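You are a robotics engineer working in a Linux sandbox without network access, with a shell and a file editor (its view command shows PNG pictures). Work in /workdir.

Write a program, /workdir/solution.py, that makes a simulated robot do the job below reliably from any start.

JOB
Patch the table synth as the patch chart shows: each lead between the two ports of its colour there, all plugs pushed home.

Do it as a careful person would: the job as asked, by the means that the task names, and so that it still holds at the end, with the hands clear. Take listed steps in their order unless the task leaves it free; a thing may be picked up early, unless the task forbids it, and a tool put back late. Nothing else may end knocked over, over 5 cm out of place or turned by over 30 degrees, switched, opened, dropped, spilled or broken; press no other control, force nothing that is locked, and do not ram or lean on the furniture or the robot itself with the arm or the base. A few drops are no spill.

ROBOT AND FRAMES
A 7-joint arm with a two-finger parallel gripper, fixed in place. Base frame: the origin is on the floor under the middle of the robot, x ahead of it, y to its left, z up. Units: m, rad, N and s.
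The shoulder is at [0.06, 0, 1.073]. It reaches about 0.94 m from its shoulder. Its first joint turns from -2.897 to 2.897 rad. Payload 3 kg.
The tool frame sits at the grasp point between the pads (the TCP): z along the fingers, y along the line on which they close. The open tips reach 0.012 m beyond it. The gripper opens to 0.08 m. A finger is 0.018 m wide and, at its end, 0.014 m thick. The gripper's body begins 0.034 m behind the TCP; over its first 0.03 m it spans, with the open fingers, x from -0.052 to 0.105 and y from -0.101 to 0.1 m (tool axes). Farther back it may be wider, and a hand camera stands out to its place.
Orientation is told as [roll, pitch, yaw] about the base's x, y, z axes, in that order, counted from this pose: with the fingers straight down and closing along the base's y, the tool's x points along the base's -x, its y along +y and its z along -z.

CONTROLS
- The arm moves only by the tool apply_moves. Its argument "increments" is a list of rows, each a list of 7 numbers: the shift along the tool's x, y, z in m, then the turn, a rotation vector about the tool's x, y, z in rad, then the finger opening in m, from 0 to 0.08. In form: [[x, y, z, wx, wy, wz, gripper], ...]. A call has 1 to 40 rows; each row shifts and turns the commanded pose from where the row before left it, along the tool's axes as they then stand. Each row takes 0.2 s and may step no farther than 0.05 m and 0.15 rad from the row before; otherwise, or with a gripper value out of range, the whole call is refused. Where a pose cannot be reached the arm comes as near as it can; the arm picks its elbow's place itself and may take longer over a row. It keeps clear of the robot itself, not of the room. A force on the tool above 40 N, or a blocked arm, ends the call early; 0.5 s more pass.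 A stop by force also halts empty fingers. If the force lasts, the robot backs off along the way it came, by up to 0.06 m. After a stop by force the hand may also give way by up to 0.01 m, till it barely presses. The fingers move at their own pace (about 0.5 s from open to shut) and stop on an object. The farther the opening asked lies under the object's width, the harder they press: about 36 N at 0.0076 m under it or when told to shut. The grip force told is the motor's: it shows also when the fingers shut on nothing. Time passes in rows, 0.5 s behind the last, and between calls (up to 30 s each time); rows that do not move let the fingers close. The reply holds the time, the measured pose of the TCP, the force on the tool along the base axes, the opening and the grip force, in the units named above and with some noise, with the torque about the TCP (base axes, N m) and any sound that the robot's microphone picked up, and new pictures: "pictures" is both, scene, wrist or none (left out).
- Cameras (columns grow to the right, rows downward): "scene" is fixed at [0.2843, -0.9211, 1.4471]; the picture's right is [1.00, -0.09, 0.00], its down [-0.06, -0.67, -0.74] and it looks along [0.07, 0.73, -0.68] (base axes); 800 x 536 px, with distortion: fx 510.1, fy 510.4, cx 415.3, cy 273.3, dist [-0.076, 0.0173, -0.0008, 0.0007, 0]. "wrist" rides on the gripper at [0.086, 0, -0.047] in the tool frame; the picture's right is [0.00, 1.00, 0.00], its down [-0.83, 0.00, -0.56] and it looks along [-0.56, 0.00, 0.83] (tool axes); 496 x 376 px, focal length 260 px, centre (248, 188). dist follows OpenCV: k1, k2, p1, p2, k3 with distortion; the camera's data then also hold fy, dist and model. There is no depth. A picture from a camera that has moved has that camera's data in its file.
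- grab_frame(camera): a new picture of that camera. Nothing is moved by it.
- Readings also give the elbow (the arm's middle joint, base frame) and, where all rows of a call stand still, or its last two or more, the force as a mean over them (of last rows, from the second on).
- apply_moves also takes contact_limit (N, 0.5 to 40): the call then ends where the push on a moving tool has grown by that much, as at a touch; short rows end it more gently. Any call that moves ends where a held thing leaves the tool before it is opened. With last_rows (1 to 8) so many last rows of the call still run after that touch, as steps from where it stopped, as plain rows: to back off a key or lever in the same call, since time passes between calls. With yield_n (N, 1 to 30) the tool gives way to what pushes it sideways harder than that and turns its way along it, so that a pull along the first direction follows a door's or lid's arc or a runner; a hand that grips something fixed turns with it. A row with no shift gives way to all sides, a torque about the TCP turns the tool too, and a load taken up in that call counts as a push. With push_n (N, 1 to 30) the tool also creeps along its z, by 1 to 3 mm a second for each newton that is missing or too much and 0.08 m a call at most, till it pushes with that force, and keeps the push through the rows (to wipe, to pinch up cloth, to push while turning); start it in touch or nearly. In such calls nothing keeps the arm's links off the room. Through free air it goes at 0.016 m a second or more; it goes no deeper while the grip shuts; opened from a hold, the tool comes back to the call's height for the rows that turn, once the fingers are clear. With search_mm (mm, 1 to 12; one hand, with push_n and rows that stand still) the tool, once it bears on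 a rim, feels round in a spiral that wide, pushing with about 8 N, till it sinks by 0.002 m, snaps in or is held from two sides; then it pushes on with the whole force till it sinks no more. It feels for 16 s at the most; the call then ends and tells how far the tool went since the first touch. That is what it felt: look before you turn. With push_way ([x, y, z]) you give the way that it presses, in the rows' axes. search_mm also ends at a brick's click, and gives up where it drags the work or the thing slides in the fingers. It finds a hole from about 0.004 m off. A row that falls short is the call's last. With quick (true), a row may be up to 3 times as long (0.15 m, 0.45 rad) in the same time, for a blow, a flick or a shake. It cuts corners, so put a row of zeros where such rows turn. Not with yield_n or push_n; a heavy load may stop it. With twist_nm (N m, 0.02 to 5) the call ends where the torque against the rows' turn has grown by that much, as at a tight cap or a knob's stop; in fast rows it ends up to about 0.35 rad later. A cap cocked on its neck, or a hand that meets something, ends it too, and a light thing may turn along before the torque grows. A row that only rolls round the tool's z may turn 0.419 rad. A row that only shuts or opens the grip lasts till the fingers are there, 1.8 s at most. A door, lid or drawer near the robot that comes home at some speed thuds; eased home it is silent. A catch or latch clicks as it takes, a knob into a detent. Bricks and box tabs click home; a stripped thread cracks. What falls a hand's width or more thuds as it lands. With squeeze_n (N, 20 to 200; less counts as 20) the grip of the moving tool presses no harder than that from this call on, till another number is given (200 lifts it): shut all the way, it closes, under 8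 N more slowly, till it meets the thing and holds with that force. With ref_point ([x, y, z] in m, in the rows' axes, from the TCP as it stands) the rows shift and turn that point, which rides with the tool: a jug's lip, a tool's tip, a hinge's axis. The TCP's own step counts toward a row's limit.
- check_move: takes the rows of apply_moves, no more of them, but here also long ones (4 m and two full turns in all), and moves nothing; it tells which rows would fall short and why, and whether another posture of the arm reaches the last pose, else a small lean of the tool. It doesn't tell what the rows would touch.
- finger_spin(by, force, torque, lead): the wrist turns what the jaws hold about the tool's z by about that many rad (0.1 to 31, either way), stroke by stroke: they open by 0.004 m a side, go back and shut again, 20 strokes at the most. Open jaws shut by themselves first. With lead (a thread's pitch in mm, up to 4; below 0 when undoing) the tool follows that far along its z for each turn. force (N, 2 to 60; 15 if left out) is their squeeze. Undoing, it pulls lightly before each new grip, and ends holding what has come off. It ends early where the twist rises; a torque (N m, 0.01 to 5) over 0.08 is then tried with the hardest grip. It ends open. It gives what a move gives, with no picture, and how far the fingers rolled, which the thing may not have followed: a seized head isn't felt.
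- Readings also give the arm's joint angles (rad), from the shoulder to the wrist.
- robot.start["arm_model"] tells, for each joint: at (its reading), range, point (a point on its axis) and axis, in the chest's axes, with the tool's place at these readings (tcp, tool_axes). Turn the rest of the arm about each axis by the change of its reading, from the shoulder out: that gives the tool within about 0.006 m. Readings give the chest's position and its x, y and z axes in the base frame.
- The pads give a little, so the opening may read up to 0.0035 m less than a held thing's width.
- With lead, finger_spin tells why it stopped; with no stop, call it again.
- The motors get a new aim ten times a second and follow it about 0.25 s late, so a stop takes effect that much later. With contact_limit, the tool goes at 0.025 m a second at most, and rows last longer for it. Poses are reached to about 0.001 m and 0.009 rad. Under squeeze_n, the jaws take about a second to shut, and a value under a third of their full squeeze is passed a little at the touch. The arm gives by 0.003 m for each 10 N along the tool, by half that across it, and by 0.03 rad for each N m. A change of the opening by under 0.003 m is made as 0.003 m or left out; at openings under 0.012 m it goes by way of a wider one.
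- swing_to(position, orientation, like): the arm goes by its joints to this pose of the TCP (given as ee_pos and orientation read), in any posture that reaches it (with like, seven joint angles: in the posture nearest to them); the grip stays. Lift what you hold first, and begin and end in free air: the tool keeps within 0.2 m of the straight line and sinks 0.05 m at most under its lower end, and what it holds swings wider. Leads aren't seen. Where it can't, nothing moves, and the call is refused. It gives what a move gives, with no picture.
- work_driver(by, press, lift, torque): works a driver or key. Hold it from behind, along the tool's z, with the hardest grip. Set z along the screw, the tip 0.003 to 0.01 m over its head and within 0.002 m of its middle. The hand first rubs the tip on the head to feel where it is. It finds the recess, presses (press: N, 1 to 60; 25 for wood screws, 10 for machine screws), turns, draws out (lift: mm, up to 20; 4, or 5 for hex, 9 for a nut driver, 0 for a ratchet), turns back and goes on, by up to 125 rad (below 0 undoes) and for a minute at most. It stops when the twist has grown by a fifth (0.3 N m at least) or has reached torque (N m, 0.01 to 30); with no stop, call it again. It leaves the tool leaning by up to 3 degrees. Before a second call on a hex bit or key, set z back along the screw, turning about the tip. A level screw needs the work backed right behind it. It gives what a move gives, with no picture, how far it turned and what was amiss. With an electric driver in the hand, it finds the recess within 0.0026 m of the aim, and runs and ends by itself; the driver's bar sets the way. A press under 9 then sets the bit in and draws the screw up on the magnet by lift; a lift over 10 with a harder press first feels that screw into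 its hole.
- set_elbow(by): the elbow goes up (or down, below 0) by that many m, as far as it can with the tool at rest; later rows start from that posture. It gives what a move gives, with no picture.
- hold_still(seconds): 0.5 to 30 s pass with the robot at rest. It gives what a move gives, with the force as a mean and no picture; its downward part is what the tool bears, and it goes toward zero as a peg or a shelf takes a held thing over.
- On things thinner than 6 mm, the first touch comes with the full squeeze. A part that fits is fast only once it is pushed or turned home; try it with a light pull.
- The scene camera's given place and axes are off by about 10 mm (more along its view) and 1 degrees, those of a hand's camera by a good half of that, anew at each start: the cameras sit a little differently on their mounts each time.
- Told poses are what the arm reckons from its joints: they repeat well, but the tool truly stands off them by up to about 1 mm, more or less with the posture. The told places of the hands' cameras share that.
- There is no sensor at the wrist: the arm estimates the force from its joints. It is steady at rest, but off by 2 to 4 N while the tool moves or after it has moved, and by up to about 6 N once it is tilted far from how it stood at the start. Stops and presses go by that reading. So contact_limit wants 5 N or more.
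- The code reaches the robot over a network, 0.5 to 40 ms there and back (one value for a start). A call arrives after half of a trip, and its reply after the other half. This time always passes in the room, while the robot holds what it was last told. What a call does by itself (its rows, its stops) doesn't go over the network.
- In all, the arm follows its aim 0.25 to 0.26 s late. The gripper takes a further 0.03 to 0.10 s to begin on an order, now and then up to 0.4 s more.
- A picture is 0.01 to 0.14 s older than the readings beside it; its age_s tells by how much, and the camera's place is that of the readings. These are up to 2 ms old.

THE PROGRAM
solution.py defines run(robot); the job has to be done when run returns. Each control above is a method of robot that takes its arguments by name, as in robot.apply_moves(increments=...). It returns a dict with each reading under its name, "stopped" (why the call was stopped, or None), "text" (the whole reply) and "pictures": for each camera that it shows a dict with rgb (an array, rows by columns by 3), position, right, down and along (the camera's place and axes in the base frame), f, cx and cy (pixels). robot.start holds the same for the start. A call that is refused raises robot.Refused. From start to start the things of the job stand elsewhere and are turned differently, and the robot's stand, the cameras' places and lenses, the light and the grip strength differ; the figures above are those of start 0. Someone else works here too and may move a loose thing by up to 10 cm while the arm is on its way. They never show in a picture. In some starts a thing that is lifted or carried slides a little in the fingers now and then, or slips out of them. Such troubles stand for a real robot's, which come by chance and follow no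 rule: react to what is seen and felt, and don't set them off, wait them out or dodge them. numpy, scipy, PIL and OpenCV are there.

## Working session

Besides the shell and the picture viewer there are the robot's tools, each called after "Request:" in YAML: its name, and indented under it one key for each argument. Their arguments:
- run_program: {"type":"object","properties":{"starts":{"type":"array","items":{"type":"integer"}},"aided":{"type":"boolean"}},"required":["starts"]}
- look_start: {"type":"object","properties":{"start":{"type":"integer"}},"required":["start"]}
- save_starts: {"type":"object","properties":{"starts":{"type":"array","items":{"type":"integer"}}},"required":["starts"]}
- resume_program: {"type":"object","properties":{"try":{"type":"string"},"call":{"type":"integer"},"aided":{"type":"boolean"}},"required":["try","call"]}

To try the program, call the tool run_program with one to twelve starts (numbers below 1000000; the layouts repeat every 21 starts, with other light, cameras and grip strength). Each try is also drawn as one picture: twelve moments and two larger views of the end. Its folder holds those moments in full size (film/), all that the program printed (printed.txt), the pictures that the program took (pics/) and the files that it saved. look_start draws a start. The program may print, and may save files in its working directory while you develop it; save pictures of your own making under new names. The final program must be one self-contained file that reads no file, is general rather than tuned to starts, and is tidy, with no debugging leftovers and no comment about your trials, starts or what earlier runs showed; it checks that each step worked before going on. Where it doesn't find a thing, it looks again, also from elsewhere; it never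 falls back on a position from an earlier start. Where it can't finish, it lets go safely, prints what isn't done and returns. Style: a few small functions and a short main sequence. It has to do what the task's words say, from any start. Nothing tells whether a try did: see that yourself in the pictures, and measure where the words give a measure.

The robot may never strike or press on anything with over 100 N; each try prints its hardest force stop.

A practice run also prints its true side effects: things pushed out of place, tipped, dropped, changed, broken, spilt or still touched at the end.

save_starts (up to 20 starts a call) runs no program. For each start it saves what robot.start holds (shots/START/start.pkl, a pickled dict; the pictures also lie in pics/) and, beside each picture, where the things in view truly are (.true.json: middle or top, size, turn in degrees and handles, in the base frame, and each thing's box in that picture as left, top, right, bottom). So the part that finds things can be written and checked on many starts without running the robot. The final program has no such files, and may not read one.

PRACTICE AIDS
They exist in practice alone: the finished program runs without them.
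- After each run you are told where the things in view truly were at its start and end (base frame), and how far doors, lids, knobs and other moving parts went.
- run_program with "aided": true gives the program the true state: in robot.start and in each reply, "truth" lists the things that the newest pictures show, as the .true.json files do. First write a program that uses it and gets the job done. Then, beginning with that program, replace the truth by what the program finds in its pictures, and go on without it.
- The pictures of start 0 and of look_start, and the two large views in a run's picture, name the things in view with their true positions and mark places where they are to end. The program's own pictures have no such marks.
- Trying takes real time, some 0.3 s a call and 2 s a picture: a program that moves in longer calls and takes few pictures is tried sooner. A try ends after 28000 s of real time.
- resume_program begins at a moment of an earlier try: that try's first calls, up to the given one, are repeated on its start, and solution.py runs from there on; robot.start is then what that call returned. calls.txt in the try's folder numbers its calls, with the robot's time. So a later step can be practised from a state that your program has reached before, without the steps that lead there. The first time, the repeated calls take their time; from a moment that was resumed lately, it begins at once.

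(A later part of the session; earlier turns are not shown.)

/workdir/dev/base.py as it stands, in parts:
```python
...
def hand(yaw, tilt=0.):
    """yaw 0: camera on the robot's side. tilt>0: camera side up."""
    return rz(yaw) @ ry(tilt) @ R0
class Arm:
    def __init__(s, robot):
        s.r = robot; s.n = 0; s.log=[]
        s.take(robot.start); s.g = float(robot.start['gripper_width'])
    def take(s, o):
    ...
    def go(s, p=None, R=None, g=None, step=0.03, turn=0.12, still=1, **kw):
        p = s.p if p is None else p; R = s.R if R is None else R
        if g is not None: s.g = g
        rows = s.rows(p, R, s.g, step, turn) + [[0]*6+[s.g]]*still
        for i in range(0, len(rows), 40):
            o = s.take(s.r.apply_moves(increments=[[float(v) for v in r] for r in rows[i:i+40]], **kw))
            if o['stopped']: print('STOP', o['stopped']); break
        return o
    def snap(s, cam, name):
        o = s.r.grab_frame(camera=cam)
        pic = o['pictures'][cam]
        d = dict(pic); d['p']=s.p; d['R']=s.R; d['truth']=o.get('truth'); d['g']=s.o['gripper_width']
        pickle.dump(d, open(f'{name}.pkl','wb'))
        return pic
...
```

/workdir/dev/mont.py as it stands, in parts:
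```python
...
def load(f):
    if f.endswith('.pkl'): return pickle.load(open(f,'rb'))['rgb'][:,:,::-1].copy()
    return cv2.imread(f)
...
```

Request:
run_program:
  starts: [101,202,303,404]
  aided: true

```text
start 101: the program ran to its end; ended at 16 s after 11 calls; force stops 0; side effects: none; picture: runs/007_start101/film.png
truly, at the start (base frame, m): red lead middle [0.467, 0.251, 0.733]; red plug middle [0.457, 0.129, 0.737], turned 20.0 degrees; red plug middle [0.493, 0.131, 0.737], turned 18.0 degrees; yellow lead middle [0.32, -0.483, 0.733]; yellow plug middle [0.303, -0.361, 0.737], turned 172.0 degrees; yellow plug middle [0.339, -0.362, 0.737], turned 49.0 degrees; orange lead middle [0.341, 0.256, 0.734]; orange plug middle [0.299, 0.139, 0.737], turned 118.0 degrees; orange plug middle [0.334, 0.135, 0.737], turned -175.0 degrees; purple lead middle [0.521, -0.5, 0.733]; purple plug middle [0.509, -0.377, 0.737], turned 169.0 degrees; purple plug middle [0.545, -0.379, 0.737], turned 46.0 degrees; blue lead middle [0.537, 0.274, 0.733]; blue plug middle [0.546, 0.152, 0.737], turned 29.0 degrees; blue plug middle [0.581, 0.16, 0.737], turned 179.0 degrees; green lead middle [0.376, 0.226, 0.734]
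truly, at the end (base frame, m): red lead middle [0.467, 0.251, 0.733]; red plug middle [0.457, 0.129, 0.737], turned 20.0 degrees; red plug middle [0.493, 0.131, 0.737], turned 18.0 degrees; yellow lead middle [0.32, -0.483, 0.733]; yellow plug middle [0.303, -0.361, 0.737], turned 172.0 degrees; yellow plug middle [0.339, -0.362, 0.737], turned 49.0 degrees; orange lead middle [0.341, 0.256, 0.734]; orange plug middle [0.299, 0.139, 0.737], turned 118.0 degrees; orange plug middle [0.334, 0.135, 0.737], turned -175.0 degrees; purple lead middle [0.521, -0.5, 0.733]; purple plug middle [0.509, -0.377, 0.737], turned 169.0 degrees; purple plug middle [0.545, -0.379, 0.737], turned 46.0 degrees; blue lead middle [0.537, 0.274, 0.733]; blue plug middle [0.546, 0.152, 0.737], turned 29.0 degrees; blue plug middle [0.581, 0.16, 0.737], turned 179.0 degrees; green lead middle [0.376, 0.226, 0.734]
[]

start 202: the program crashed; ended at 0 s after 1 calls; force stops 0; side effects: none; picture: runs/007_start202/film.png
truly, at the start (base frame, m): red lead middle [0.476, 0.241, 0.735]; red plug middle [0.467, 0.12, 0.737], turned -178.0 degrees; red plug middle [0.501, 0.119, 0.737], turned -172.0 degrees; yellow lead middle [0.399, -0.491, 0.733]; yellow plug middle [0.322, -0.403, 0.737], turned 69.0 degrees; yellow plug middle [0.348, -0.374, 0.737], turned 45.0 degrees; orange lead middle [0.337, 0.275, 0.733]; orange plug middle [0.311, 0.155, 0.737], turned 165.0 degrees; orange plug middle [0.347, 0.152, 0.737], turned 141.0 degrees; purple lead middle [0.505, -0.516, 0.733]; purple plug middle [0.48, -0.395, 0.737], turned 175.0 degrees; purple plug middle [0.516, -0.393, 0.737], turned 52.0 degrees; blue lead middle [0.521, 0.231, 0.738]; blue plug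 middle [0.603, 0.138, 0.737], turned 38.0 degrees; blue plug middle [0.627, 0.184, 0.737], turned 71.0 degrees; green lead middle [0.406, 0.233, 0.733]
truly, at the end (base frame, m): red lead middle [0.476, 0.241, 0.735]; red plug middle [0.467, 0.12, 0.737], turned -178.0 degrees; red plug middle [0.501, 0.119, 0.737], turned -172.0 degrees; yellow lead middle [0.399, -0.491, 0.733]; yellow plug middle [0.322, -0.403, 0.737], turned 69.0 degrees; yellow plug middle [0.348, -0.374, 0.737], turned 45.0 degrees; orange lead middle [0.337, 0.275, 0.733]; orange plug middle [0.311, 0.155, 0.737], turned 165.0 degrees; orange plug middle [0.347, 0.152, 0.737], turned 141.0 degrees; purple lead middle [0.505, -0.516, 0.733]; purple plug middle [0.48, -0.395, 0.737], turned 175.0 degrees; purple plug middle [0.516, -0.393, 0.737], turned 52.0 degrees; blue lead middle [0.521, 0.231, 0.738]; blue plug middle [0.603, 0.138, 0.737], turned 38.0 degrees; blue plug middle [0.627, 0.184, 0.737], turned 71.0 degrees; green lead middle [0.406, 0.233, 0.733]
Traceback (most recent call last):
  File "solution.py", line 42, in run
    a.go([a.p[0],a.p[1],1.12], hand(0,0))
    ~~~~^^^^^^^^^^^^^^^^^^^^^^^^^^^^^^^^^
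  File "solution.py", line 28, in go
    o = s.take(s.r.apply_moves(increments=[[float(v) for v in r] for r in rows[i:i+40]], **kw))
               ~~~~~~~~~~~~~~~^^^^^^^^^^^^^^^^^^^^^^^^^^^^^^^^^^^^^^^^^^^^^^^^^^^^^^^^^^^^^^^^
Refused: 0.0801 is not a number from 0 to 0.08

start 303: the program ran to its end; ended at 16 s after 11 calls; force stops 0; side effects: none; picture: runs/007_start303/film.png
truly, at the start (base frame, m): red lead middle [0.589, 0.48, 0.733]; red plug middle [0.569, 0.359, 0.737], turned 15.0 degrees; red plug middle [0.605, 0.358, 0.737], turned 13.0 degrees; yellow lead middle [0.385, -0.255, 0.733]; yellow plug middle [0.409, -0.134, 0.737], turned -1.0 degrees; yellow plug middle [0.443, -0.147, 0.737], turned -8.0 degrees; orange lead middle [0.423, 0.48, 0.733]; orange plug middle [0.418, 0.358, 0.737], turned 176.0 degrees; orange plug middle [0.454, 0.361, 0.737], turned 152.0 degrees; purple lead middle [0.635, -0.223, 0.733]; purple plug middle [0.616, -0.101, 0.737], turned 173.0 degrees; purple plug middle [0.652, -0.101, 0.737], turned 50.0 degrees; blue lead middle [0.666, 0.503, 0.733]; blue plug middle [0.659, 0.38, 0.737], turned 22.0 degrees; blue plug middle [0.695, 0.383, 0.737], turned 172.0 degrees; green lead middle [0.53, 0.526, 0.733]
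truly, at the end (base frame, m): red lead middle [0.589, 0.48, 0.733]; red plug middle [0.569, 0.359, 0.737], turned 15.0 degrees; red plug middle [0.605, 0.358, 0.737], turned 13.0 degrees; yellow lead middle [0.385, -0.255, 0.733]; yellow plug middle [0.409, -0.134, 0.737], turned -1.0 degrees; yellow plug middle [0.443, -0.147, 0.737], turned -8.0 degrees; orange lead middle [0.423, 0.48, 0.733]; orange plug middle [0.418, 0.358, 0.737], turned 176.0 degrees; orange plug middle [0.454, 0.361, 0.737], turned 152.0 degrees; purple lead middle [0.635, -0.223, 0.733]; purple plug middle [0.616, -0.101, 0.737], turned 173.0 degrees; purple plug middle [0.652, -0.101, 0.737], turned 50.0 degrees; blue lead middle [0.666, 0.503, 0.733]; blue plug middle [0.659, 0.38, 0.737], turned 22.0 degrees; blue plug middle [0.695, 0.383, 0.737], turned 172.0 degrees; green lead middle [0.53, 0.526, 0.733]
[]

start 404: the program crashed; ended at 0 s after 1 calls; force stops 0; side effects: none; picture: runs/007_start404/film.png
truly, at the start (base frame, m): red lead middle [0.051, 0.727, 0.734]; red plug middle [0.111, 0.621, 0.737], turned 162.0 degrees; red plug middle [0.135, 0.639, 0.737], turned -86.0 degrees; yellow lead middle [0.483, 0.042, 0.733]; yellow plug middle [0.386, 0.118, 0.737], turned -145.0 degrees; yellow plug middle [0.413, 0.143, 0.737], turned 92.0 degrees; orange lead middle [-0.035, 0.592, 0.734]; orange plug middle [0.019, 0.481, 0.737], turned 35.0 degrees; orange plug middle [0.048, 0.502, 0.737], turned 36.0 degrees; purple lead middle [0.62, 0.194, 0.734]; purple plug middle [0.54, 0.291, 0.737], turned -145.0 degrees; purple plug middle [0.57, 0.302, 0.737], turned -147.0 degrees; blue lead middle [0.087, 0.734, 0.734]; blue plug middle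 [0.19, 0.667, 0.737], turned -117.0 degrees; blue plug middle [0.204, 0.7, 0.737], turned -114.0 degrees; green lead middle [-0.025, 0.634, 0.734]
truly, at the end (base frame, m): red lead middle [0.051, 0.727, 0.734]; red plug middle [0.111, 0.621, 0.737], turned 162.0 degrees; red plug middle [0.135, 0.639, 0.737], turned -86.0 degrees; yellow lead middle [0.483, 0.042, 0.733]; yellow plug middle [0.386, 0.118, 0.737], turned -145.0 degrees; yellow plug middle [0.413, 0.143, 0.737], turned 92.0 degrees; orange lead middle [-0.035, 0.592, 0.734]; orange plug middle [0.019, 0.481, 0.737], turned 35.0 degrees; orange plug middle [0.048, 0.502, 0.737], turned 36.0 degrees; purple lead middle [0.62, 0.194, 0.734]; purple plug middle [0.54, 0.291, 0.737], turned -145.0 degrees; purple plug middle [0.57, 0.302, 0.737], turned -147.0 degrees; blue lead middle [0.087, 0.734, 0.734]; blue plug middle [0.19, 0.667, 0.737], turned -117.0 degrees; blue plug middle [0.204, 0.7, 0.737], turned -114.0 degrees; green lead middle [-0.025, 0.634, 0.734]
Traceback (most recent call last):
  File "solution.py", line 42, in run
    a.go([a.p[0],a.p[1],1.12], hand(0,0))
    ~~~~^^^^^^^^^^^^^^^^^^^^^^^^^^^^^^^^^
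  File "solution.py", line 28, in go
    o = s.take(s.r.apply_moves(increments=[[float(v) for v in r] for r in rows[i:i+40]], **kw))
               ~~~~~~~~~~~~~~~^^^^^^^^^^^^^^^^^^^^^^^^^^^^^^^^^^^^^^^^^^^^^^^^^^^^^^^^^^^^^^^^
Refused: 0.0801 is not a number from 0 to 0.08
```

```bash
cd /workdir; sed -i "s/s.g = float(robot.start\['gripper_width'\])/s.g = 0.08/" dev/base.py
cat > dev/p1.py <<'EOF'
import numpy as np, cv2
from scipy.optimize import least_squares
from scipy.spatial.transform import Rotation as Rot
UP = np.array([0., 0., 1.])
PITCH = 0.048
PORTS = [(c, r) for c in range(6) for r in range(3)]
GRID = np.array([[1 - r, 2.5 - c, 0] for c, r in PORTS])

def rot(v): return Rot.from_rotvec(v).as_matrix()
def rz(a): return rot([0, 0, a])
def unit(v): return np.asarray(v, float) / np.linalg.norm(v)

class Frame:
    def __init__(self, p, R): self.p, self.R = np.asarray(p, float), R
    def out(self, local): return self.p + np.asarray(local) @ self.R.T
    def into(self, world): return (np.asarray(world) - self.p) @ self.R
    @property
    def yaw(self): return np.arctan2(self.R[1, 0], self.R[0, 0])

class View:
    def __init__(self, pic, fix=np.zeros(6)):
        self.pic, self.rgb = pic, np.asarray(pic["rgb"])
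        A = np.array([pic["right"], pic["down"], pic["along"]], float).T
        self.cam = Frame(np.array(pic["position"]) + A @ fix[:3], A @ rot(fix[3:]))
        self.f = np.array([pic["f"], pic.get("fy", pic["f"])])
        self.c = np.array([pic["cx"], pic["cy"]])
        self.k = pic.get("dist", np.zeros(5))
    def pixel(self, points):
        q = self.cam.into(points)
        x = q[..., :2] / np.maximum(q[..., 2:], 1e-3)
        r2 = np.minimum((x ** 2).sum(-1, keepdims=True), 2)
        return x * (1 + self.k[0] * r2 + self.k[1] * r2 ** 2) * self.f + self.c - 0.5
    def sample(self, image, points, outside=0):
        uv = self.pixel(points).astype(np.float32)
        return cv2.remap(image, uv[..., 0], uv[..., 1], cv2.INTER_LINEAR, borderValue=(outside,)*3)

def lattice(frame, half, step):
    u, v = (np.arange(-round(h / step), round(h / step) + 1) * step for h in half)
    return frame.out(np.stack([*np.meshgrid(u, v, indexing="ij"), np.zeros((len(u), len(v)))], -1))

def peaks(score, least, apart):
    top = (score >= cv2.dilate(score, np.ones((apart, apart), np.uint8))) & (score > least)
    at = np.argwhere(top)
    return at[np.argsort(-score[top])]

def log_grey(rgb):
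    return np.log(rgb.astype(np.float32).mean(-1) + 8)

def ring_score(grey, step):
    """How much each place looks like the middle of a port's grey ring: the worst of its sectors."""
    n = int(0.016 / step)
    i, j = np.mgrid[-n:n + 1, -n:n + 1] * step
    r, angle = np.hypot(i, j), np.arctan2(j, i)
    sectors = []
    for a in np.arange(8) * np.pi / 4:
        w = np.maximum(np.cos(angle - a) - 0.8, 0)
        inner, outer = w * (abs(r - 0.008) < 0.0021), w * (abs(r - 0.0135) < 0.0016)
        sectors.append(cv2.filter2D(grey, -1, (outer / outer.sum() - inner / inner.sum()).astype(np.float32)))
    return np.sort(sectors, 0)[2:5].mean(0)

def find_panel(view, z):
    step = 0.002
    axis = view.cam.R[:, 2]
    middle = view.cam.p + axis * (z - view.cam.p[2]) / min(axis[2], -0.5)
    points = lattice(Frame([*middle[:2], z], np.eye(3)), (0.45, 0.45), step)
    top = view.sample(view.rgb, points)
    score = ring_score(log_grey(top), step)
    score[cv2.blur(cv2.cvtColor(top, cv2.COLOR_RGB2HSV)[..., 1], (11, 11)) > 90] = 0
    at = peaks(score, 0.04, 11)[:70]
    rings = points[at[:, 0], at[:, 1]]
    best = (0, None)
    for a in rings:
        for b in rings[abs(np.linalg.norm(rings - a, axis=1) - 5 * PITCH) < 0.02]:
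            R = rz(np.arctan2(*(a - b)[1::-1]) - np.pi / 2)
            pitch = np.linalg.norm(a - b) / 5
            for row in (-1, 0, 1):
                panel = Frame((a + b) / 2 + R[:, 0] * row * pitch, R)
                miss = np.linalg.norm(panel.out(GRID * pitch)[:, None] - rings, axis=2).min(1)
                band = lattice(Frame(panel.out([0.084, 0, 0]), R), (0.003, 0.13), step)
                body = lattice(panel, (0.06, 0.13), 0.005)
                lit = [np.median(view.sample(view.rgb, p, 255)) for p in (band, body)]
                vote = np.maximum(1 - (miss / 0.006) ** 2, 0).sum() * (lit[0] < 0.7 * lit[1])
                best = max(best, (vote, panel), key=lambda t: t[0])
    return best

def ring_edges(view, panel):
    """Points on the outer edges of the rings near their expected places; returns the rings' middles."""
    angle = np.arange(32) * np.pi / 16
    ray = np.stack([np.cos(angle), np.sin(angle), 0 * angle], -1)
    radii = np.arange(0.0065, 0.0156, 0.00025)
    grey = log_grey(view.rgb)
    found = {}
    step = 0.001
    points = lattice(panel, (0.08, 0.15), step)
    score = ring_score(view.sample(grey, points), step)
    for k, g in enumerate(GRID):
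        i, j = np.round(g[:2] * PITCH / step).astype(int) + [80, 150]
        near = score[i - 12:i + 13, j - 12:j + 13]
        di, dj = np.unravel_index(near.argmax(), near.shape)
        if near.max() < 0.04: continue
        c = points[i + di - 12, j + dj - 12]
        profile = view.sample(grey, c + ray[:, None] * radii[:, None], np.nan)
        rise = np.maximum(np.nan_to_num(profile[:, 4:] - profile[:, :-4]), 0) ** 2
        rise *= rise > 0.3 * rise.max(1, keepdims=True)
        ok = rise.max(1) > 0.002
        if ok.sum() < 20: continue
        r = (rise[ok] @ radii[2:-2]) / rise[ok].sum(1)
        A = np.c_[ray[ok, :2], np.ones(ok.sum())]
        w = np.ones(len(r))
        for _ in range(8):
            x = np.linalg.lstsq(A * w[:, None], r * w, rcond=None)[0]
            w = 1 / (1 + ((A @ x - r) / 0.0005) ** 2)
        if w.sum() > 16 and abs(x[2] - 0.011) < 0.001:
            found[k] = view.pixel(c + [x[0], x[1], 0])
    return found
EOF
cat > dev/t1.py <<'EOF'
import sys; sys.path.insert(0,'dev')
from p1 import *
import pickle, glob, time
np.set_printoptions(precision=4, suppress=True, linewidth=150)
for f in sorted(glob.glob('runs/007*/v[012].pkl'))+[f'runs/004_start0/top{i}.pkl' for i in range(5)]:
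    v=View(pickle.load(open(f,'rb'))); t=time.time(); vote,p=find_panel(v,0.775)
    print(f, round(vote,1), p and (p.p, round(p.yaw,3), len(ring_edges(v,p))), round(time.time()-t,1))
for s in range(21):
    d=pickle.load(open(f'shots/{s}/start.pkl','rb'))
    o=[]
    for c in ('scene','wrist'):
        vote,p=find_panel(View(d['pictures'][c]),0.775); o+=[round(vote,1), p and (p.p[:2].round(3), round(p.yaw,2))]
    print(s,*o)
EOF
python3 dev/t1.py 2>&1 | sed 's/np.float64//g; s/array//g'
```

```text
runs/007_start101/v0.pkl 10.9 (([ 0.4355, -0.1432,  0.775 ]), (-0.068), 0) 0.4
runs/007_start101/v1.pkl 4.4 (([0.7835, 0.497 , 0.775 ]), (-3.142), 0) 0.3
runs/007_start101/v2.pkl 14.6 (([ 0.4349, -0.1503,  0.775 ]), (3.073), 0) 0.5
runs/007_start303/v0.pkl 16.9 (([0.5373, 0.1226, 0.775 ]), (3.058), 0) 0.6
runs/007_start303/v1.pkl 15.7 (([0.5376, 0.1199, 0.775 ]), (3.06), 0) 0.7
runs/007_start303/v2.pkl 3.9 (([0.5962, 0.0321, 0.775 ]), (-2.076), 0) 0.3
runs/004_start0/top0.pkl 17.6 (([ 0.4348, -0.199 ,  0.775 ]), (-3.085), 0) 0.7
runs/004_start0/top1.pkl 17.5 (([ 0.4333, -0.1991,  0.775 ]), (-3.087), 0) 0.9
runs/004_start0/top2.pkl 5.3 (([ 0.4721, -0.1658,  0.775 ]), (0.032), 0) 1.0
runs/004_start0/top3.pkl 11.3 (([ 0.4413, -0.2953,  0.775 ]), (-3.064), 0) 0.9
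runs/004_start0/top4.pkl 7.0 (([ 0.4311, -0.1978,  0.775 ]), (-3.087), 0) 0.6
0 5.9 (([ 0.475, -0.208]), (0.08)) 5.9 (([ 0.507, -0.186]), (0.05))
1 11.8 (([0.503, 0.085]), (-0.18)) 11.2 (([0.48 , 0.075]), (2.95))
2 5.8 (([0.534, 0.04 ]), (-0.09)) 5.6 (([0.523, 0.069]), (-0.11))
3 5.8 (([ 0.429, -0.22 ]), (0.01)) 5.8 (([ 0.455, -0.197]), (-0.01))
4 5.7 (([0.51 , 0.251]), (0.59)) 5.6 (([0.526, 0.263]), (-2.52))
5 2.9 (([0.65 , 0.764]), (-2.38)) 3.6 (([0.448, 0.446]), (-0.59))
6 5.9 (([ 0.494, -0.239]), (-0.03)) 5.7 (([ 0.495, -0.234]), (-0.05))
7 14.7 (([0.488, 0.195]), (0.6)) 3.1 (([0.305, 0.815]), (-1.08))
8 6.2 (([0.586, 0.058]), (-0.02)) 5.5 (([0.575, 0.052]), (-0.02))
9 7.2 (([0.58 , 0.114]), (-0.07)) 3.7 (([0.71 , 0.133]), (0.42))
10 5.9 (([0.837, 0.518]), (0.71)) 5.4 (([0.549, 0.226]), (0.94))
11 12.5 (([0.406, 0.177]), (-2.43)) 5.8 (([0.491, 0.253]), (0.7))
12 5.9 (([0.578, 0.105]), (-0.17)) 4.3 (([0.59 , 0.111]), (-0.18))
13 6.0 (([ 0.457, -0.135]), (0.16)) 5.8 (([ 0.451, -0.109]), (0.16))
14 5.8 (([ 0.49 , -0.209]), (0.03)) 4.2 (([ 0.551, -0.215]), (1.08))
15 3.3 (([ 0.435, -0.075]), (0.63)) 5.1 (([ 0.443, -0.134]), (-0.19))
16 3.0 (([0.444, 0.11 ]), (-2.43)) 5.7 (([0.497, 0.234]), (0.74))
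17 6.3 (([ 0.509, -0.155]), (-0.07)) 5.7 (([ 0.563, -0.086]), (1.51))
18 7.1 (([ 0.464, -0.186]), (0.27)) 4.6 (([ 0.589, -0.168]), (1.08))
19 5.3 (([ 0.478, -0.204]), (-0.28)) 4.2 (([ 0.824, -0.228]), (0.8))
20 5.9 (([0.383, 0.328]), (0.5)) 4.4 (([ 0.483, -0.046]), (1.08))
```

```bash
cd /workdir; cat > dev/t2.py <<'EOF'
import sys; sys.path.insert(0,'dev')
from p1 import *
import pickle
v=View(pickle.load(open('runs/004_start0/top1.pkl','rb')))
p=Frame([0.4333,-0.1991,0.775],rz(0.055))
pts=lattice(p,(0.14,0.17),0.0005); top=v.sample(v.rgb,pts)
s=ring_score(log_grey(top),0.0005)
print(s.max())
o=np.hstack([top,np.repeat(np.clip(s*600,0,255).astype(np.uint8)[...,None],3,2)])
for i in range(0,561,40): cv2.putText(o,str(i//2-140),(0,i+4),0,0.4,(255,0,0),1); o[i,30:40]=255,0,0
cv2.imwrite('v/a.png',o[:,:,::-1])
print(top[280,388-30:388+30:3].mean(1))
EOF
python3 dev/t2.py
```

```text
1.488927
[212.         211.         211.         211.66666667 212.
 182.33333333 152.66666667 153.         153.66666667  69.
  21.66666667  25.66666667  23.66666667  17.66666667  93.66666667
 150.66666667 151.66666667 149.         191.66666667 211.66666667]
```

View /workdir/v/a.png

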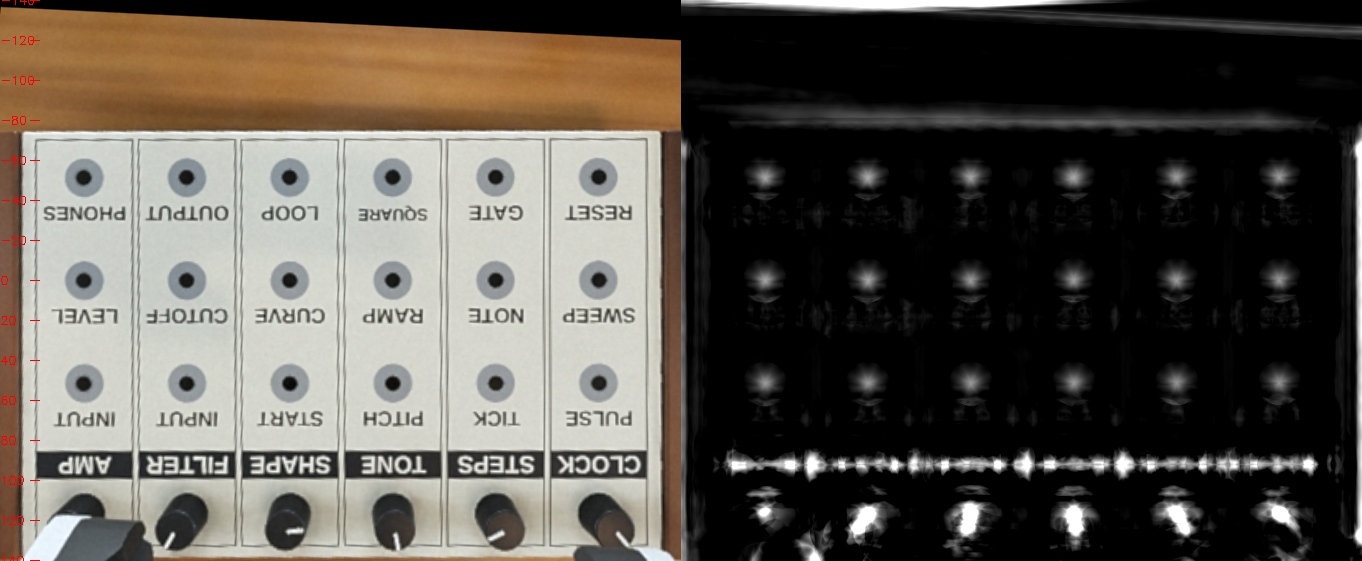

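```bash
cd /workdir; python3 - <<'EOF'
s=open('dev/p1.py').read()
i=s.index('def ring_score'); 
s=s[:i]+'''def shade(rgb, reach):
    """How much darker than the paper round it each pixel is, 0 to 1; colours count as dark."""
    grey = cv2.GaussianBlur(log_grey(rgb), (0, 0), 0.5)
    paper = cv2.morphologyEx(grey, cv2.MORPH_CLOSE, np.ones((reach, reach), np.uint8))
    return np.clip((paper - grey) / 0.3, 0, 1)

def disc_score(dark, step, radius):
    """How much each place looks like the middle of a dark ring, judged by its weaker sectors."""
    n = int((radius + 0.005) / step) + 1
    i, j = np.mgrid[-n:n + 1, -n:n + 1] * step
    r, angle = np.hypot(i, j), np.arctan2(j, i)
    sectors = []
    for a in np.arange(8) * np.pi / 4:
        w = np.maximum(np.cos(angle - a) - 0.8, 0)
        inner, outer = w * (abs(r - radius + 0.0025) < 0.002), w * (abs(r - radius - 0.0028) < 0.0017)
        sectors.append(cv2.filter2D(dark, -1, (inner / inner.sum() - outer / outer.sum()).astype(np.float32)))
    return np.sort(sectors, 0)[1:5].mean(0)

def find_panel(view, z):
    step = 0.0015
    axis = view.cam.R[:, 2]
    middle = view.cam.p + axis * (z - view.cam.p[2]) / min(axis[2], -0.5)
    points = lattice(Frame([*middle[:2], z], np.eye(3)), (0.45, 0.45), step)
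    top = view.sample(view.rgb, points)
    score = disc_score(shade(top, 17), step, 0.009)
    score[cv2.blur(cv2.cvtColor(top, cv2.COLOR_RGB2HSV)[..., 1], (15, 15)) > 100] = 0
    at = peaks(score, 0.15, 15)[:60]
    rings = points[at[:, 0], at[:, 1]]
    best = (0, None)
    for a in rings:
        for b in rings[abs(np.linalg.norm(rings - a, axis=1) - 5 * PITCH) < 0.03]:
            R = rz(np.arctan2(*(a - b)[1::-1]) - np.pi / 2) * np.linalg.norm(a - b) / (5 * PITCH)
            for row in (-1, 0, 1):
                panel = Frame((a + b) / 2 + R[:, 0] * row * PITCH, R)
                miss = np.linalg.norm(panel.out(GRID * PITCH)[:, None] - rings, axis=2).min(1)
                vote = np.maximum(1 - (miss / 0.007) ** 2, 0).sum()
                if vote > best[0]:
                    band = lattice(Frame(panel.out([0.086, 0, 0]), R), (0.004, 0.13), 0.002)
                    strips = [band, band - R[:, 0] * 0.024, band + R[:, 0] * 0.012]
                    dark, before, behind = [np.percentile(view.sample(view.rgb, p, 255).max(-1), q) for p, q in zip(strips, (25, 70, 80))]
                    if dark < 0.6 * min(before, behind):
                        best = (vote, Frame(panel.p, rz(panel.yaw)), panel.out(GRID * PITCH))
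    return best

def ring_pixels(view, guesses, reach):
    """The pixels of the middles of those port rings that show within reach of the guessed places."""
    step, n = 0.001, int(reach / 0.001)
    angle = np.arange(32) * np.pi / 16
    ray = np.stack([np.cos(angle), np.sin(angle), 0 * angle], -1)
    radii = np.arange(0.0058, 0.0126, 0.0002)
    grey = log_grey(view.rgb)
    found = {}
    for k, guess in enumerate(guesses):
        points = lattice(Frame(guess, np.eye(3)), (reach + 0.02,) * 2, step)
        score = disc_score(shade(view.sample(view.rgb, points), 25), step, 0.009)[20:-20, 20:-20]
        if score.max() < 0.15: continue
        c = points[20:-20, 20:-20].reshape(-1, 3)[score.argmax()]
        profile = view.sample(grey, c + ray[:, None] * radii[:, None], np.nan)
        rise = np.maximum(np.nan_to_num(profile[:, 4:] - profile[:, :-4]), 0) ** 2
        rise *= (rise > 0.3 * rise.max(1, keepdims=True)) * (np.ptp(profile, axis=1, keepdims=True) < 0.7)
        ok = rise.max(1) > 0.001
        if ok.sum() < 20: continue
        r = (rise[ok] @ radii[2:-2]) / rise[ok].sum(1)
        A = np.c_[ray[ok, :2], np.ones(ok.sum())]
        w = np.ones(len(r))
        for _ in range(8):
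            x = np.linalg.lstsq(A * w[:, None], r * w, rcond=None)[0]
            w = 1 / (1 + ((A @ x - r) / 0.0005) ** 2)
        if w.sum() > 16 and abs(x[2] - 0.009) < 0.0015:
            found[k] = view.pixel(c + [x[0], x[1], 0])
    return found

def adjust(shots, panel, fix):
    """The panel's pose and the camera's mounting error that explain the rings in all shots."""
    def residual(x):
        ports = Frame(x[:3], rz(x[3])).out(GRID * PITCH)
        miss = [View(pic, x[4:]).pixel(ports[list(seen)]) - list(seen.values()) for pic, seen in shots if seen]
        return np.r_[np.vstack(miss).ravel(), x[4:7] / 0.03, x[7:] / 0.04]
    x = np.r_[panel.p, panel.yaw, fix]
    for scale in (5, 0.5):
        x = least_squares(residual, x, loss="soft_l1", f_scale=scale, x_scale=0.01).x
    return Frame(x[:3], rz(x[3])), x[4:], residual(x)[:-6]
'''
open('dev/p1.py','w').write(s)
s=open('dev/t1.py').read()
s=s.replace("vote,p=find_panel(v,0.775)","vote,p,*g=find_panel(v,0.775)").replace("len(ring_edges(v,p))","len(ring_pixels(v,g[0],0.006))").replace("vote,p=find_panel(View","vote,p,*g=find_panel(View")
s+='''
shots=[]
for i in (0,1,4):
    pic=pickle.load(open(f'runs/004_start0/top{i}.pkl','rb')); v=View(pic); vote,p,g=find_panel(v,0.775); shots.append((pic,ring_pixels(v,g,0.006)))
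p,fix,r=adjust(shots,p,np.zeros(6)); print(p.p,p.yaw,fix,r.std())
shots=[]
for n in 'top0 top1 top2 top3 top4 right0 hand0w'.split():
    pic=pickle.load(open(f'runs/004_start0/{n}.pkl','rb')); v=View(pic,fix); shots.append((pic,ring_pixels(v,p.out(GRID*PITCH),0.008))); print(len(shots[-1][1]),end=' ')
p,fix,r=adjust(shots,p,fix); print(p.p,p.yaw,fix,r.std())
'''
open('dev/t1.py','w').write(s)
EOF
python3 dev/t1.py 2>&1 | sed 's/np.float64//g; s/array//g'
```

```text
runs/007_start101/v0.pkl 17.9 (([ 0.4358, -0.1434,  0.775 ]), (-0.064), 18) 0.3
runs/007_start101/v1.pkl 4.4 (([0.5776, 0.05  , 0.775 ]), (2.621), 1) 0.3
runs/007_start101/v2.pkl 18.0 (([ 0.4357, -0.1507,  0.775 ]), (-0.064), 18) 0.3
runs/007_start303/v0.pkl 17.9 (([0.5368, 0.1226, 0.775 ]), (-0.087), 18) 0.3
runs/007_start303/v1.pkl 15.8 (([0.5387, 0.12  , 0.775 ]), (-0.086), 16) 0.3
runs/007_start303/v2.pkl 3.8 (([ 0.5948, -0.0088,  0.775 ]), (-2.112), 2) 0.2
runs/004_start0/top0.pkl 17.8 (([ 0.4352, -0.1988,  0.775 ]), (0.06), 18) 0.3
runs/004_start0/top1.pkl 17.9 (([ 0.4331, -0.1988,  0.775 ]), (0.058), 18) 0.3
runs/004_start0/top2.pkl 6.7 (([ 0.4803, -0.1538,  0.775 ]), (0.006), 8) 0.3
runs/004_start0/top3.pkl 6.2 (([ 0.441 , -0.2638,  0.775 ]), (-2.402), 4) 0.3
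runs/004_start0/top4.pkl 17.8 (([ 0.4316, -0.1978,  0.775 ]), (0.053), 18) 0.3
0 17.8 (([ 0.414, -0.214]), (0.08)) 17.7 (([ 0.441, -0.191]), (-3.09))
1 17.7 (([0.503, 0.085]), (-0.18)) 7.8 (([0.564, 0.14 ]), (1.41))
2 17.6 (([0.472, 0.044]), (-0.1)) 11.9 (([0.461, 0.076]), (-0.12))
3 17.7 (([ 0.368, -0.222]), (0.01)) 17.8 (([ 0.388, -0.199]), (-0.01))
4 17.8 (([0.46 , 0.215]), (-2.56)) 8.0 (([0.466, 0.233]), (0.59))
5 17.8 (([0.304, 0.39 ]), (0.92)) 3.8 (([0.943, 0.406]), (0.51))
6 17.5 (([ 0.431, -0.239]), (3.1)) 17.8 (([ 0.432, -0.23 ]), (-0.05))
7 17.8 (([0.489, 0.195]), (-2.54)) 4.1 (([0.601, 0.363]), (2.33))
8 17.8 (([0.476, 0.058]), (3.12)) 17.8 (([0.465, 0.054]), (-0.02))
9 17.4 (([0.521, 0.119]), (3.07)) 8.3 (([0.609, 0.146]), (1.47))
10 17.7 (([0.523, 0.203]), (0.92)) 17.8 (([0.51 , 0.178]), (0.93))
11 17.6 (([0.407, 0.178]), (0.72)) 16.8 (([0.408, 0.182]), (-2.44))
12 17.8 (([0.517, 0.114]), (2.98)) 7.4 (([0.611, 0.185]), (1.44))
13 9.9 (([ 0.456, -0.058]), (1.72)) 7.8 (([ 0.389, -0.119]), (0.16))
14 17.9 (([ 0.428, -0.212]), (0.03)) 5.8 (([ 0.543, -0.117]), (1.64))
15 17.7 (([ 0.396, -0.103]), (-0.19)) 15.8 (([ 0.383, -0.125]), (-0.19))
16 17.8 (([0.446, 0.159]), (-2.41)) 5.9 (([0.491, 0.237]), (0.75))
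17 17.8 (([ 0.447, -0.153]), (-0.07)) 5.9 (([ 0.515, -0.083]), (1.5))
18 17.7 (([ 0.404, -0.2  ]), (-2.89)) 4.6 (([ 0.703, -0.112]), (1.18))
19 17.7 (([ 0.417, -0.188]), (2.86)) 6.0 (([ 0.744, -0.081]), (0.08))
20 17.6 (([0.329, 0.299]), (-2.64)) 3.3 (([0.476, 0.395]), (2.57))
[ 0.4274 -0.1984  0.7743] 0.07355851101289844 [ 0.0001 -0.0071  0.0139 -0.0009 -0.0014 -0.018 ] 0.15807550061495174
18 18 12 15 18 9 7 [ 0.4261 -0.1963  0.7741] 0.0637581818975606 [ 0.0019 -0.0084  0.0138 -0.0013 -0.0001 -0.0082] 0.28371631822549337
```

```bash
cd /workdir; cat > dev/t3.py <<'EOF'
import sys; sys.path.insert(0,'dev')
from p1 import *
import pickle
np.set_printoptions(precision=4, suppress=True, linewidth=150)
fix=np.array([0.0019,-0.0084,0.0138,-0.0013,-0.0001,-0.0082])
v=View(pickle.load(open('runs/004_start0/chart.pkl','rb')),fix)
D={(0,0):(1592,818),(1,0):(1535,820),(2,0):(1479,820),(3,0):(1426,821),(4,0):(1375,822),(5,0):(1326,822),(0,1):(1588,760),(1,1):(1530,763),(2,1):(1476,764),(3,1):(1423,766),(4,1):(1373,768),(5,1):(1325,770),(0,2):(1583,703),(1,2):(1526,707),(2,2):(1472,710),(3,2):(1421,713),(4,2):(1371,716),(5,2):(1323,719)}
cv=lambda p:(np.array(p)-[1190,451])/1.2-0.5
def fr(x): return Frame([x[0],x[1],0.73], rz(x[2])@rot([0,-x[3],0]))
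def res(x):
    F=fr(x); r=[v.pixel(F.out([x[4]+(1-k[1])*x[5],(2.5-k[0])*x[6],0]))-cv(p) for k,p in D.items()]
    r+=[v.pixel(F.out([0,x[7],0]))-cv((1703,558)), v.pixel(F.out([0,-x[7],0]))-cv((1223,610))]
    return np.ravel(r)
s=least_squares(res,[0.66,-0.22,0.15,1.05,0.15,0.04,0.04,0.2],x_scale=0.01); print(s.x,np.degrees(s.x[2:4]),s.fun.std())
F=fr(s.x); G=Frame(F.out([0.16,0,0]),F.R); pts=lattice(G,(0.18,0.24),0.0008)
a=v.sample(v.rgb,pts)[::-1,::-1]
d=pickle.load(open('shots/0/start.pkl','rb')); w=View(d['pictures']['scene']); b=w.sample(w.rgb,pts)[::-1,::-1]
o=np.hstack([a,b]).copy()
for i in range(0,451,25): cv2.putText(o,str(int(340-i*.8)),(0,i+4),0,0.4,(255,0,0),1); o[i,30:40]=255,0,0; o[i,630:640]=255,0,0
cv2.imwrite('v/a.png',o[:,:,::-1])
EOF
python3 dev/t3.py
```

```text
[ 0.6442 -0.2295  0.1474  1.0569  0.1538  0.045   0.0451  0.214 ] [ 8.4471 60.5551] 0.27566124498915245
```

View /workdir/v/a.png

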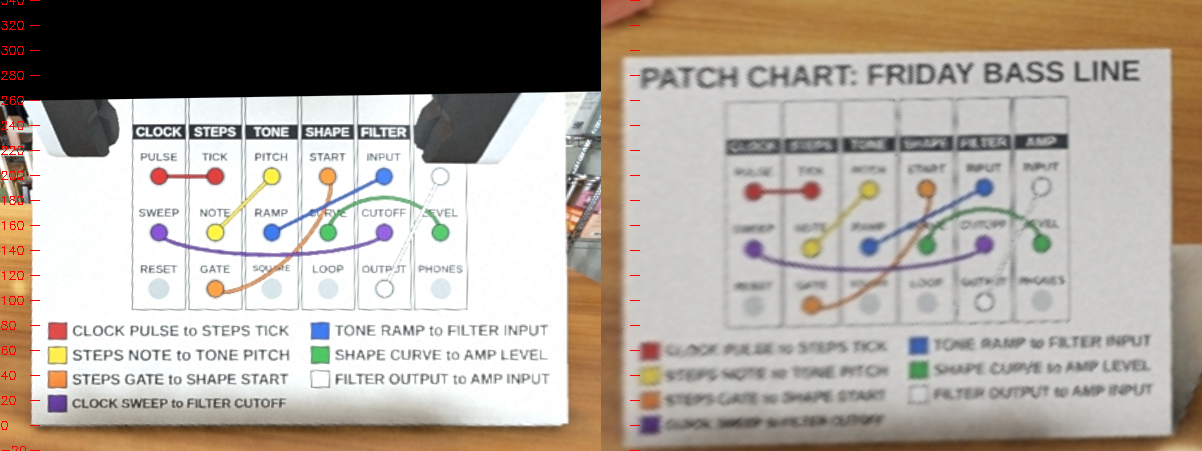

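```bash
cd /workdir; cat > dev/e5.py <<'EOF'
def look_pose(target, dist, yaw, tilt):
    R = hand(yaw, tilt)
    return np.asarray(target) - R @ (np.array([0.086,0,-0.047]) + dist*unit([-0.62,0,0.78])*0 + dist*unit([-0.50,0,0.866])), R
def run(robot):
    a = Arm(robot)
    a.go([a.p[0],a.p[1],1.12], hand(0,0))
    for b in np.radians([10,45,-25]):
        a.go(*look_pose(rz(b)@[0.47,0,0.775],0.45,b,0.5))
        pic=a.snap('wrist','find'); v=View(pic); vote,panel,*g=find_panel(v,0.775)
        if vote>16: break
    if panel.R[:,0]@panel.p<0: panel=Frame(panel.p,panel.R@rz(np.pi)); g[0]=g[0][::-1]
    shots=[(pic,ring_pixels(v,g[0],0.006))]
    panel,fix,r=adjust(shots,panel,np.zeros(6))
    for k,(dy,tilt,dist) in enumerate([(-1.4,0.2,0.24),(0,0.0,0.24),(1.4,0.5,0.24)]):
        a.go(*look_pose(panel.p,dist,panel.yaw+dy,tilt)); pic=a.snap('wrist',f'cal{k}')
        shots.append((pic,ring_pixels(View(pic,fix),panel.out(GRID*PITCH),0.02)))
        panel,fix,r=adjust(shots,panel,fix); print(len(shots[-1][1]),panel.p,round(panel.yaw,4),fix,r.std().round(2))
    pickle.dump((panel.p,panel.yaw,fix),open('cal.pkl','wb'))
    a.go(panel.out([0.08,0,0.27]),hand(panel.yaw,-0.2)); a.snap('wrist','chart')
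    for nm,sg in (('left',1),('right',-1)):
        a.go(*look_pose(panel.out([0.02,sg*0.28,-0.04]),0.38,panel.yaw,0.5)); a.snap('wrist',nm)
EOF
cat dev/base.py dev/p1.py dev/e5.py > solution.py
```

```text
(no output)
```

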